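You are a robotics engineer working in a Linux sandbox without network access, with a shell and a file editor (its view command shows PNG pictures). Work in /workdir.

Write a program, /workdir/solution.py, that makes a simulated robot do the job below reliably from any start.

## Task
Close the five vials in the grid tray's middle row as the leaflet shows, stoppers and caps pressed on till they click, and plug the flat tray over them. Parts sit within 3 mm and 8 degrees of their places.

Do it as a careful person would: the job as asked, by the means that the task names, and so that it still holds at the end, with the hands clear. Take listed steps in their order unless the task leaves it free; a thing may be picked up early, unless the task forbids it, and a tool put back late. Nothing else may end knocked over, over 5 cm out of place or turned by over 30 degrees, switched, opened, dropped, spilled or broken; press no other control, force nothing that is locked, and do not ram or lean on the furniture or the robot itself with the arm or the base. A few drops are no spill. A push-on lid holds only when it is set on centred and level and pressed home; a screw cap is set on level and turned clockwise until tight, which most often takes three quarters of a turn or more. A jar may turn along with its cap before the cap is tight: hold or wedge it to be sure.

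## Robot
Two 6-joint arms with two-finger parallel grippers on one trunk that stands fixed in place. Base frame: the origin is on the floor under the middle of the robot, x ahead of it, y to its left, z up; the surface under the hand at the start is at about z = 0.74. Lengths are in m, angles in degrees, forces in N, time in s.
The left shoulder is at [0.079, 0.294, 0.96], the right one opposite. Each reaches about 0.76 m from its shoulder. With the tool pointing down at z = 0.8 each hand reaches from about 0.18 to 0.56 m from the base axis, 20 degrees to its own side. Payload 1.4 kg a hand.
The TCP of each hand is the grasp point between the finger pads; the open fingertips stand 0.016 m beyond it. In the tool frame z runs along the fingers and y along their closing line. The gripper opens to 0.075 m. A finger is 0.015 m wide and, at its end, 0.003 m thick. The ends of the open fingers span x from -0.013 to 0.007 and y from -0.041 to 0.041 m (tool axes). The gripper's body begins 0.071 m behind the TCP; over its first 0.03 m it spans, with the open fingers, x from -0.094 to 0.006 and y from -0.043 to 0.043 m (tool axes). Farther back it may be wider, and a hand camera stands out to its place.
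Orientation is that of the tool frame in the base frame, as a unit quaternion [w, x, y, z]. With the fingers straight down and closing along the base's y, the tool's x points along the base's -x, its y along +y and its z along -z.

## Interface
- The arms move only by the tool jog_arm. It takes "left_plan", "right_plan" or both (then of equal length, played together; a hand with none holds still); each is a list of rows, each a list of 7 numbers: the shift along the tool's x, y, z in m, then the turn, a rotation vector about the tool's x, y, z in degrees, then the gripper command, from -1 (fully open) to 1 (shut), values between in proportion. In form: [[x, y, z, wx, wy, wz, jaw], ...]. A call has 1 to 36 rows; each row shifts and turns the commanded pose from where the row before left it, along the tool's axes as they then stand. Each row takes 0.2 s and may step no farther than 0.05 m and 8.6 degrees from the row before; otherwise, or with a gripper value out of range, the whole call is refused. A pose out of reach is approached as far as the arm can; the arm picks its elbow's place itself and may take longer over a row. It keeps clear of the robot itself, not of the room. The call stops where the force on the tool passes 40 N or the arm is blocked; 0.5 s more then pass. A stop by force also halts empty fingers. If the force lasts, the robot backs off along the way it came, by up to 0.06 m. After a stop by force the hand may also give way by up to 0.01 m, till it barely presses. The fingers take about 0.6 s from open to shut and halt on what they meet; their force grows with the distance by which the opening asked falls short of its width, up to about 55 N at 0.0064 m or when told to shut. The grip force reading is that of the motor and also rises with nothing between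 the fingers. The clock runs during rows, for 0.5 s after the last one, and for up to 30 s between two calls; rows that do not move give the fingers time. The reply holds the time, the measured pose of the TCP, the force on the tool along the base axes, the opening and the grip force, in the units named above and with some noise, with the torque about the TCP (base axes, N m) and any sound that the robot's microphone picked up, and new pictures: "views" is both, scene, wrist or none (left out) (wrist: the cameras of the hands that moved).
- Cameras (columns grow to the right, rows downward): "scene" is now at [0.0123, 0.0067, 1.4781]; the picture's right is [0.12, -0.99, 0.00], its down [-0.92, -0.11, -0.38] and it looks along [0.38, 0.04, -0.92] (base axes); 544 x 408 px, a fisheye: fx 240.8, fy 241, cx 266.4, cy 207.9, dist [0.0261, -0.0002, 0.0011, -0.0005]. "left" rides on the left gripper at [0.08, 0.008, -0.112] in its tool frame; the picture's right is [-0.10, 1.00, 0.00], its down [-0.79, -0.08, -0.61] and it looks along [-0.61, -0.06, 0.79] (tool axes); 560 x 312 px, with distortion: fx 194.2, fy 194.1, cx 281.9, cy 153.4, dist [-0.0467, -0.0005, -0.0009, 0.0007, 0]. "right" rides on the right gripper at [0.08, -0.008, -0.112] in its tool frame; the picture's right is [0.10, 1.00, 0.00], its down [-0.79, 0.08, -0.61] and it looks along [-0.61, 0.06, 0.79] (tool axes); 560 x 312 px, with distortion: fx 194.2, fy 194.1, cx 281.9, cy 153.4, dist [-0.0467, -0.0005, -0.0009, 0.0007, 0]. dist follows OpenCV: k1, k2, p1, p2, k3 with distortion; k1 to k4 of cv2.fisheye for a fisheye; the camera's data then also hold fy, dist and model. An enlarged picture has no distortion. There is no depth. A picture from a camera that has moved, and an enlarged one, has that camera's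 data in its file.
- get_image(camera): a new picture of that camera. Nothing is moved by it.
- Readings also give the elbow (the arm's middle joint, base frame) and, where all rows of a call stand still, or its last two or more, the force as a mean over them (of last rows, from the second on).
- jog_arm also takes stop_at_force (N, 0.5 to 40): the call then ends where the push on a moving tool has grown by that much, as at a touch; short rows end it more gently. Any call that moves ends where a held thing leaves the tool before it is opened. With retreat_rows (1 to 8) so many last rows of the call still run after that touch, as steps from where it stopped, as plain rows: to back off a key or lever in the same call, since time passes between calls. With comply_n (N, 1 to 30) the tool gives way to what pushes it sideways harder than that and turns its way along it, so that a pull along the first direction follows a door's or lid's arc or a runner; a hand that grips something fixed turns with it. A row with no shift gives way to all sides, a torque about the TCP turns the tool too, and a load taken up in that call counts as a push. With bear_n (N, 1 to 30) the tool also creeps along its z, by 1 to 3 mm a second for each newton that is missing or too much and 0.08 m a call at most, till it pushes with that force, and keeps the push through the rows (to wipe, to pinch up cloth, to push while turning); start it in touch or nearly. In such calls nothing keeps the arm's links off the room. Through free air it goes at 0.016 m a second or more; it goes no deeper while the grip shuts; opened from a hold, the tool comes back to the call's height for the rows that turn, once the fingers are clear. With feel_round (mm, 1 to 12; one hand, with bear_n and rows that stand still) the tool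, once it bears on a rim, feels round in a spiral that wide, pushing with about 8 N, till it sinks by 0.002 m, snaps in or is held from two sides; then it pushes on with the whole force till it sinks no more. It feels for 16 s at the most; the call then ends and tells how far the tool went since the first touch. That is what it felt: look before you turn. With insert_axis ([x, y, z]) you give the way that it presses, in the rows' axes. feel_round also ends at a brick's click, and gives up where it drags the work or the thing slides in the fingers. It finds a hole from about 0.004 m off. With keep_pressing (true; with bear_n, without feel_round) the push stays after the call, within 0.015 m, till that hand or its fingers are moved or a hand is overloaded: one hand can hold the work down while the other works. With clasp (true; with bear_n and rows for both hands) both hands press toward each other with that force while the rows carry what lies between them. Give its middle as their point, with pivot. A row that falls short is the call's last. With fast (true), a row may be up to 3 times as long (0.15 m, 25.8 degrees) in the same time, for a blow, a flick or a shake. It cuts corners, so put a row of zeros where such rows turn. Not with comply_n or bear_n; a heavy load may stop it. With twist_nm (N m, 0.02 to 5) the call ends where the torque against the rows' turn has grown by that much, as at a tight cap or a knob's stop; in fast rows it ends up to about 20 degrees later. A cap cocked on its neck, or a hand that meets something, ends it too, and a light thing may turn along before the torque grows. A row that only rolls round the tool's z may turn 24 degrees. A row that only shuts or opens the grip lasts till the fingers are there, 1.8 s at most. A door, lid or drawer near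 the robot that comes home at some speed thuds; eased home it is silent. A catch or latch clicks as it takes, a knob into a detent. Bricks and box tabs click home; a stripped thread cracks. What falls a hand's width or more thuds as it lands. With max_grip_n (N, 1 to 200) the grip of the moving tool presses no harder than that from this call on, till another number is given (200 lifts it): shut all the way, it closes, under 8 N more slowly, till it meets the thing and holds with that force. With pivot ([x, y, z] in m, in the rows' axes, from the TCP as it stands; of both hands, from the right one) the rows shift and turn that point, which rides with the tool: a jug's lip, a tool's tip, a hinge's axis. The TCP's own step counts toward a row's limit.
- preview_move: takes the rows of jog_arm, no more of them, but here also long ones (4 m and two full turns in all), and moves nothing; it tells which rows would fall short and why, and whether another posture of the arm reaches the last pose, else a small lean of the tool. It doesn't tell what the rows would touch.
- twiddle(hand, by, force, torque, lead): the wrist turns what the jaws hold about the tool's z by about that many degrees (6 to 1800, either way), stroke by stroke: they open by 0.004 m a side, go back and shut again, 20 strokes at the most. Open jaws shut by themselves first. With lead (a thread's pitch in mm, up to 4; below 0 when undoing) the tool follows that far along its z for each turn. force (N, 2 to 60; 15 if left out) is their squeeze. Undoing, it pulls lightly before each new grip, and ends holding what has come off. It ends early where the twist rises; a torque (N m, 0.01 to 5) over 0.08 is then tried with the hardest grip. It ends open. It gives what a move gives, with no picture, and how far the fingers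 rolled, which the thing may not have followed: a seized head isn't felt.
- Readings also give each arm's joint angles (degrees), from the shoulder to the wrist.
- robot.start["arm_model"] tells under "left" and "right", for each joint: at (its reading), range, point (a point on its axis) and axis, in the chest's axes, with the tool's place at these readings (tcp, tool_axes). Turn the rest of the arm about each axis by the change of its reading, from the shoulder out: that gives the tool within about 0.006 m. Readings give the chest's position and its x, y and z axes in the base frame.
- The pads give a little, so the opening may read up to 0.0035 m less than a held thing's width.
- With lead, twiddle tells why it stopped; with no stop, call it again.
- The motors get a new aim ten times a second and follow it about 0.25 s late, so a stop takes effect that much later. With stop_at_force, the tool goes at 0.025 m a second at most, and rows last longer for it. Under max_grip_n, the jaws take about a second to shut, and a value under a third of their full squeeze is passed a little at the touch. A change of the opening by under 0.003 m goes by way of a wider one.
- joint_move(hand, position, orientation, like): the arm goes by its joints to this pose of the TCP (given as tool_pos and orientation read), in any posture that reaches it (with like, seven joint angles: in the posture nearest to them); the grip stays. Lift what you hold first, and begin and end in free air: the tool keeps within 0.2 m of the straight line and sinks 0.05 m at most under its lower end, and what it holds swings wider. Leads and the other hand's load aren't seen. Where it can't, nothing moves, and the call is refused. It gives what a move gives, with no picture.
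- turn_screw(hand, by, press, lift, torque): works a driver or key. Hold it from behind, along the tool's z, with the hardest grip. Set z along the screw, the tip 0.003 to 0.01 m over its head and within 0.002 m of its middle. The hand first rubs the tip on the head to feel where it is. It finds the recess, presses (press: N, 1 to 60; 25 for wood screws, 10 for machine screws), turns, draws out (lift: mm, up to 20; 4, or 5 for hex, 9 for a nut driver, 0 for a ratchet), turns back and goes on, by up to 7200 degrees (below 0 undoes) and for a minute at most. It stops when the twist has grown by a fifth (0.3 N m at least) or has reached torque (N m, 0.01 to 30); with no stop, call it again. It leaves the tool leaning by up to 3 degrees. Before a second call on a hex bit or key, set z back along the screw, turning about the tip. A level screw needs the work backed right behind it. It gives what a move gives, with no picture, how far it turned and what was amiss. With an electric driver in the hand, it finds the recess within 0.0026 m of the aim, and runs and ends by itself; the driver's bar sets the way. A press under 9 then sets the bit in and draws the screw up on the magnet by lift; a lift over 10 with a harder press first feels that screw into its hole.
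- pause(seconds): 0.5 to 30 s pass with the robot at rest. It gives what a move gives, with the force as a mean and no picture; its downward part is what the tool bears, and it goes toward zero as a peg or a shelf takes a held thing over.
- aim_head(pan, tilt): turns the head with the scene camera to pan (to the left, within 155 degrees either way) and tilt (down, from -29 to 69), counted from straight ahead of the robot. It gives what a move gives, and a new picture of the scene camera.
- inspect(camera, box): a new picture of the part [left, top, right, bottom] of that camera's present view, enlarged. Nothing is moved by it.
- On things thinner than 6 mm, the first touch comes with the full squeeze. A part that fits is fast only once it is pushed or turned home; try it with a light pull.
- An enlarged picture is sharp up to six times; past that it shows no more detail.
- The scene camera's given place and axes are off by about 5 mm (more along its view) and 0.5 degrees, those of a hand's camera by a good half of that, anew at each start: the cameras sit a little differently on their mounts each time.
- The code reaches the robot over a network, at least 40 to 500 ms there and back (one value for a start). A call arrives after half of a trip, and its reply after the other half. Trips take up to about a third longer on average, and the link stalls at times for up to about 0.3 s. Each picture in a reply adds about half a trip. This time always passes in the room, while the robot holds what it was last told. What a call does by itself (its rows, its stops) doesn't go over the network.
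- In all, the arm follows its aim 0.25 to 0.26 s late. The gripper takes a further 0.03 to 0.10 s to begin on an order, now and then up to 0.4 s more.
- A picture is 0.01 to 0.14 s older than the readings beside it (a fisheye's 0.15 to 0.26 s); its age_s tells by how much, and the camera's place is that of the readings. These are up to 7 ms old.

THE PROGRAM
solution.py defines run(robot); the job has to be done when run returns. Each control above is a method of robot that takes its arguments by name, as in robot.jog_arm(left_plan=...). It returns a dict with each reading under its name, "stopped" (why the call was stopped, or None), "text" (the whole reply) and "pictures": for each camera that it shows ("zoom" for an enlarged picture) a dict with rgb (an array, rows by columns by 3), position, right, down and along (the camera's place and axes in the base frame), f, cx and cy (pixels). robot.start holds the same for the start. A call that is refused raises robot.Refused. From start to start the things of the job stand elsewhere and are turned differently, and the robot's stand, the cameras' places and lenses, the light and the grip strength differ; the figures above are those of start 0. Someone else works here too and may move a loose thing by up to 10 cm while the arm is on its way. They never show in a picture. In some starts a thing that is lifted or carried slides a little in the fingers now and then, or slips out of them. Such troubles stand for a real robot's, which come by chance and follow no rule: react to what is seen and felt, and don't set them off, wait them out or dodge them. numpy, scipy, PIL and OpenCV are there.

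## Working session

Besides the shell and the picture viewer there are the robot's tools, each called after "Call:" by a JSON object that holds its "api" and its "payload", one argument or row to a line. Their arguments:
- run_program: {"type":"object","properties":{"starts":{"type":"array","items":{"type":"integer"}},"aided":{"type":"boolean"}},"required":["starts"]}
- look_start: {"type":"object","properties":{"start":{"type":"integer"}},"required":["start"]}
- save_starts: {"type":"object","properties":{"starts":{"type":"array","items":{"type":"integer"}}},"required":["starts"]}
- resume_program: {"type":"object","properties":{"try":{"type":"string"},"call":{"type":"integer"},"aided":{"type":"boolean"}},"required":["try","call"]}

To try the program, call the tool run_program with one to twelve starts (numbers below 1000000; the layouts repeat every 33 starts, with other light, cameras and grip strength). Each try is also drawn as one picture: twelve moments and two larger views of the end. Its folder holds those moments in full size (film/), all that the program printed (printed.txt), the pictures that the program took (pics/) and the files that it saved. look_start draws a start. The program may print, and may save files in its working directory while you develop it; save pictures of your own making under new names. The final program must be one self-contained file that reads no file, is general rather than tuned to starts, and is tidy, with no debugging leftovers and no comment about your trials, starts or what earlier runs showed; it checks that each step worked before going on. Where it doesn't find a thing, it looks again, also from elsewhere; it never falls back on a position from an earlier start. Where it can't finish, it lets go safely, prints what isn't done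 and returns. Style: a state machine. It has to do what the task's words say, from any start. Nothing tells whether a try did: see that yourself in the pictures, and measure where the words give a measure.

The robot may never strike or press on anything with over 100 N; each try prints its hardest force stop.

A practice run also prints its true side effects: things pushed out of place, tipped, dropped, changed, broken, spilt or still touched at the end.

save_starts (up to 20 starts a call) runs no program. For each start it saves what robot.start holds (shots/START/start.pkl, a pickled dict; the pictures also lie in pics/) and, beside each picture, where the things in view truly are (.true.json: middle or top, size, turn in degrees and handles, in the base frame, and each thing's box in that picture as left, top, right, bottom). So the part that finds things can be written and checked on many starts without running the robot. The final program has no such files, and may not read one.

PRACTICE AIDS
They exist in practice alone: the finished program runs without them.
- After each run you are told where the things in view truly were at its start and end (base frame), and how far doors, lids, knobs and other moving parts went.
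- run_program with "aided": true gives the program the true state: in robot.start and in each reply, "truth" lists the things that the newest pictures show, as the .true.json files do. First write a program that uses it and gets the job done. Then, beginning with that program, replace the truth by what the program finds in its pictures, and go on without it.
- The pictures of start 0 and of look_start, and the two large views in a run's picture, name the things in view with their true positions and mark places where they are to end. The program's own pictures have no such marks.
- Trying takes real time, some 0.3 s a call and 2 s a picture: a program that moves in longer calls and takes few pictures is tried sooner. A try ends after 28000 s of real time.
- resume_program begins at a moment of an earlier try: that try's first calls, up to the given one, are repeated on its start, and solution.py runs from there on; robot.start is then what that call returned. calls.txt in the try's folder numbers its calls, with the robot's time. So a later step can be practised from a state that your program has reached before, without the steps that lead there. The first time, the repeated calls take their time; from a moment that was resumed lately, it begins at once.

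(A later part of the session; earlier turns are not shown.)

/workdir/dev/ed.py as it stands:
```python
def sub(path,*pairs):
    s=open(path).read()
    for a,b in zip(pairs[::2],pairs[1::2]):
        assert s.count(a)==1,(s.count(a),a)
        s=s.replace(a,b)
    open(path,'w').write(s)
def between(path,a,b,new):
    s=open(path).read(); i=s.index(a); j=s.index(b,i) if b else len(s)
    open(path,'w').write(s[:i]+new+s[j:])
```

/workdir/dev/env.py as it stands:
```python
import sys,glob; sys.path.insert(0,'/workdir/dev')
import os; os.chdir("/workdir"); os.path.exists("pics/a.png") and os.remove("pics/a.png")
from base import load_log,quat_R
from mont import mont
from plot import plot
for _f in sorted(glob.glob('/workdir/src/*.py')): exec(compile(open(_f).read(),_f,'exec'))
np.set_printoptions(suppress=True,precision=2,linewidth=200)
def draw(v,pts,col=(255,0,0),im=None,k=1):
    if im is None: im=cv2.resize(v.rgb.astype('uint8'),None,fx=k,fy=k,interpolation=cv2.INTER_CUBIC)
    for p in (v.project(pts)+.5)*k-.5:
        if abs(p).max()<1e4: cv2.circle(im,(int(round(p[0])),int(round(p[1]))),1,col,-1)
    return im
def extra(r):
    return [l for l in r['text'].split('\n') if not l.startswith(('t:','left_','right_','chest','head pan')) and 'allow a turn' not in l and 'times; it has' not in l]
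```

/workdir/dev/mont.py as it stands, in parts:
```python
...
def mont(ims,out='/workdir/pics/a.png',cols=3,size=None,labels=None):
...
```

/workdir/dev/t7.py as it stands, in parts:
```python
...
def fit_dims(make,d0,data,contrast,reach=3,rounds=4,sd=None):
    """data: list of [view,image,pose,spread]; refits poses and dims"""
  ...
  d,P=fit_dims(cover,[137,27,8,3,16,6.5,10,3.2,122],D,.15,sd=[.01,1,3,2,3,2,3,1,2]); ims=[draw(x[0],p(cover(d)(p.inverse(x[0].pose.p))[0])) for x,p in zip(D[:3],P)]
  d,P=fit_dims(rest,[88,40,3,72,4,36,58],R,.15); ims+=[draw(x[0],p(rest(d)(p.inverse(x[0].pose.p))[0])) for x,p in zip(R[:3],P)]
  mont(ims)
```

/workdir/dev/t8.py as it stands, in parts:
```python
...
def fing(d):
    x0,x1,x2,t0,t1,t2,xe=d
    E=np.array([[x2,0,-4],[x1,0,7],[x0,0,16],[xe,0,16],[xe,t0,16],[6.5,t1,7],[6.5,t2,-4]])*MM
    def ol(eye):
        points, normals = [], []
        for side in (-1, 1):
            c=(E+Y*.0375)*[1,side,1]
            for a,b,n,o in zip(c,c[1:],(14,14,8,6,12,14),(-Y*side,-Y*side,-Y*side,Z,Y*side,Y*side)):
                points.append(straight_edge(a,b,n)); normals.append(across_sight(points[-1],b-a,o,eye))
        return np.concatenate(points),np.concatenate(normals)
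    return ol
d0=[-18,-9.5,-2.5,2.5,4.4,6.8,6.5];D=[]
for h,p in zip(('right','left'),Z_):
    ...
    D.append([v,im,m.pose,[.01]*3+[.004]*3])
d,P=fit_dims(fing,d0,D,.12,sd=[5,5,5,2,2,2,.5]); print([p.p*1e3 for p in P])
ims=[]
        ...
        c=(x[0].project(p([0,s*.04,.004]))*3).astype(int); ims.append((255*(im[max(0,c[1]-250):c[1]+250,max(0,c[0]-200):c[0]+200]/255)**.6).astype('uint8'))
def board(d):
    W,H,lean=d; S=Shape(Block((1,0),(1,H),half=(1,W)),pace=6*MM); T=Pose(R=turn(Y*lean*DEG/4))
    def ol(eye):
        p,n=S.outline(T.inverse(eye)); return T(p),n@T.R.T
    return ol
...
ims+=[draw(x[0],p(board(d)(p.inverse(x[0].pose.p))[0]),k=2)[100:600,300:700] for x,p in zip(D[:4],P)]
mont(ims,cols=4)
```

View /workdir/pics/a.png

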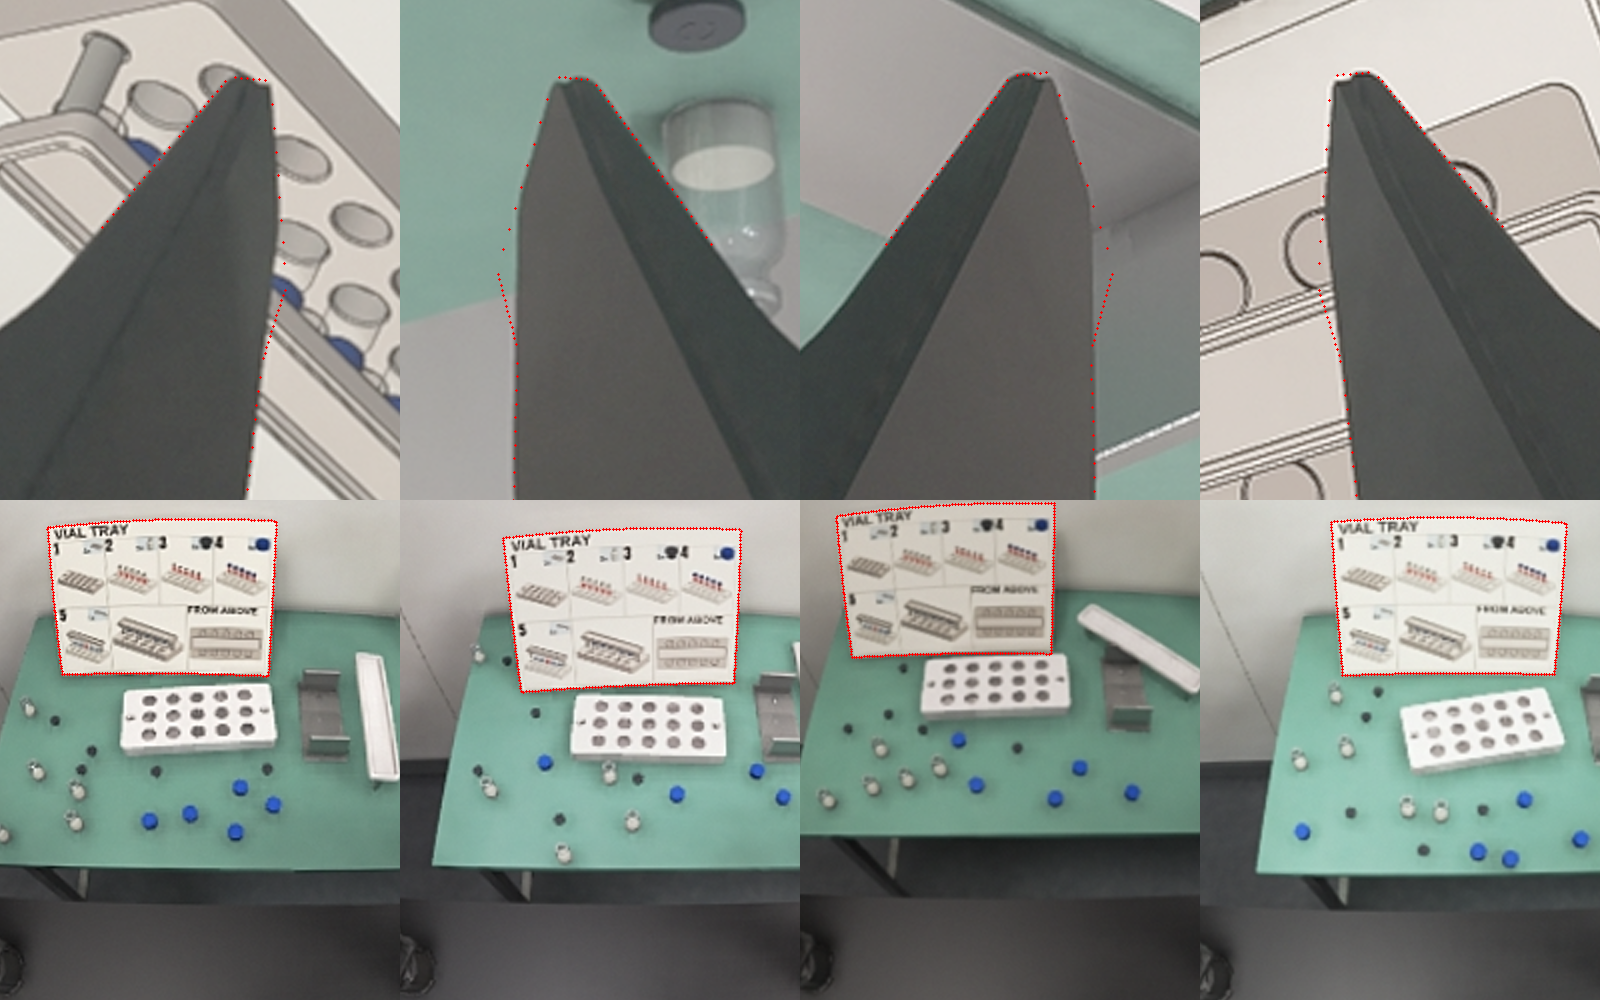

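```bash
cd /workdir && python3 - <<'E'
import sys; sys.path.insert(0,'dev')
from ed import *
sub('dev/t8.py','x0,x1,x2,t0,t1,t2,xe=d','x0,x1,x2,t0,t1,t2,xe,z1=d','[x1,0,7]','[x1,0,z1]','d0=[-18,-9.5,-2.5,2.5,4.4,6.8,6.5]','d0=[1,-7,-11,2.8,4.4,6.4,5.5,8]','sd=[5,5,5,2,2,2,.5]','sd=[5,5,5,2,2,2,1.5,3],rounds=8')
between('dev/t8.py','def board',None,'''mont(ims,cols=4)
for i,(n,k,r) in enumerate(L):
    if n=='inspect' and 76<i<120: print(i,[(t['name'][-7:],t['centre'],t['tilt'],t['foot_top_z']) for t in r['truth'] if 'tray' not in t['name']][:3])
''')
sub('dev/t7.py','d,P=fit_dims(rest,[88,40,3,72,4,36,58],R,.15)','d,P=fit_dims(rest,[90,40,2,72,3.5,34.5,57.5],R,.15,reach=4,sd=[5,5,.3,5,2,3,.5])')
E
python3 dev/t7.py | tail -1; python3 dev/t8.py
```

```text
dims [90.06 39.82  2.08 75.91  3.05 34.46 56.84] med 0.14 in 0.87
0.45588235294117646 [-1.63 -0.86  2.27]
0.4338235294117647 [ 0.73 -1.11  0.65]
dims [ -4.5   -9.37 -21.58   2.78   4.21   6.21   6.25  11.06] med 0.09 in 0.94
[array([-0.62, -0.96, -1.49]), array([ 1.73, -1.03, -3.27])]
78 [('er vial', [0.418, 0.342, 0.764], 0, [0.74, 0.788]), ('er vial', [0.529, 0.099, 0.776], 0, [0.752, 0.8]), ('er vial', [0.379, 0.258, 0.764], 0, [0.74, 0.788])]
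83 [('er vial', [0.418, 0.342, 0.764], 0, [0.74, 0.788]), ('er vial', [0.529, 0.099, 0.776], 0, [0.752, 0.8]), ('er vial', [0.379, 0.258, 0.764], 0, [0.74, 0.788])]
95 [('er vial', [0.418, 0.342, 0.764], 0, [0.74, 0.788]), ('er vial', [0.529, 0.099, 0.776], 0, [0.752, 0.8]), ('er vial', [0.379, 0.258, 0.764], 0, [0.74, 0.788])]
102 [('er vial', [0.418, 0.342, 0.764], 0, [0.74, 0.788]), ('er vial', [0.529, 0.099, 0.776], 0, [0.752, 0.8]), ('er vial', [0.379, 0.258, 0.764], 0, [0.74, 0.788])]
113 [('er vial', [0.418, 0.342, 0.764], 0, [0.74, 0.788]), ('er vial', [0.529, 0.099, 0.776], 0, [0.752, 0.8]), ('er vial', [0.379, 0.258, 0.764], 0, [0.74, 0.788])]
118 [('er vial', [0.418, 0.342, 0.764], 0, [0.74, 0.788]), ('er vial', [0.529, 0.099, 0.776], 0, [0.752, 0.8]), ('er vial', [0.379, 0.258, 0.764], 0, [0.74, 0.788])]
```

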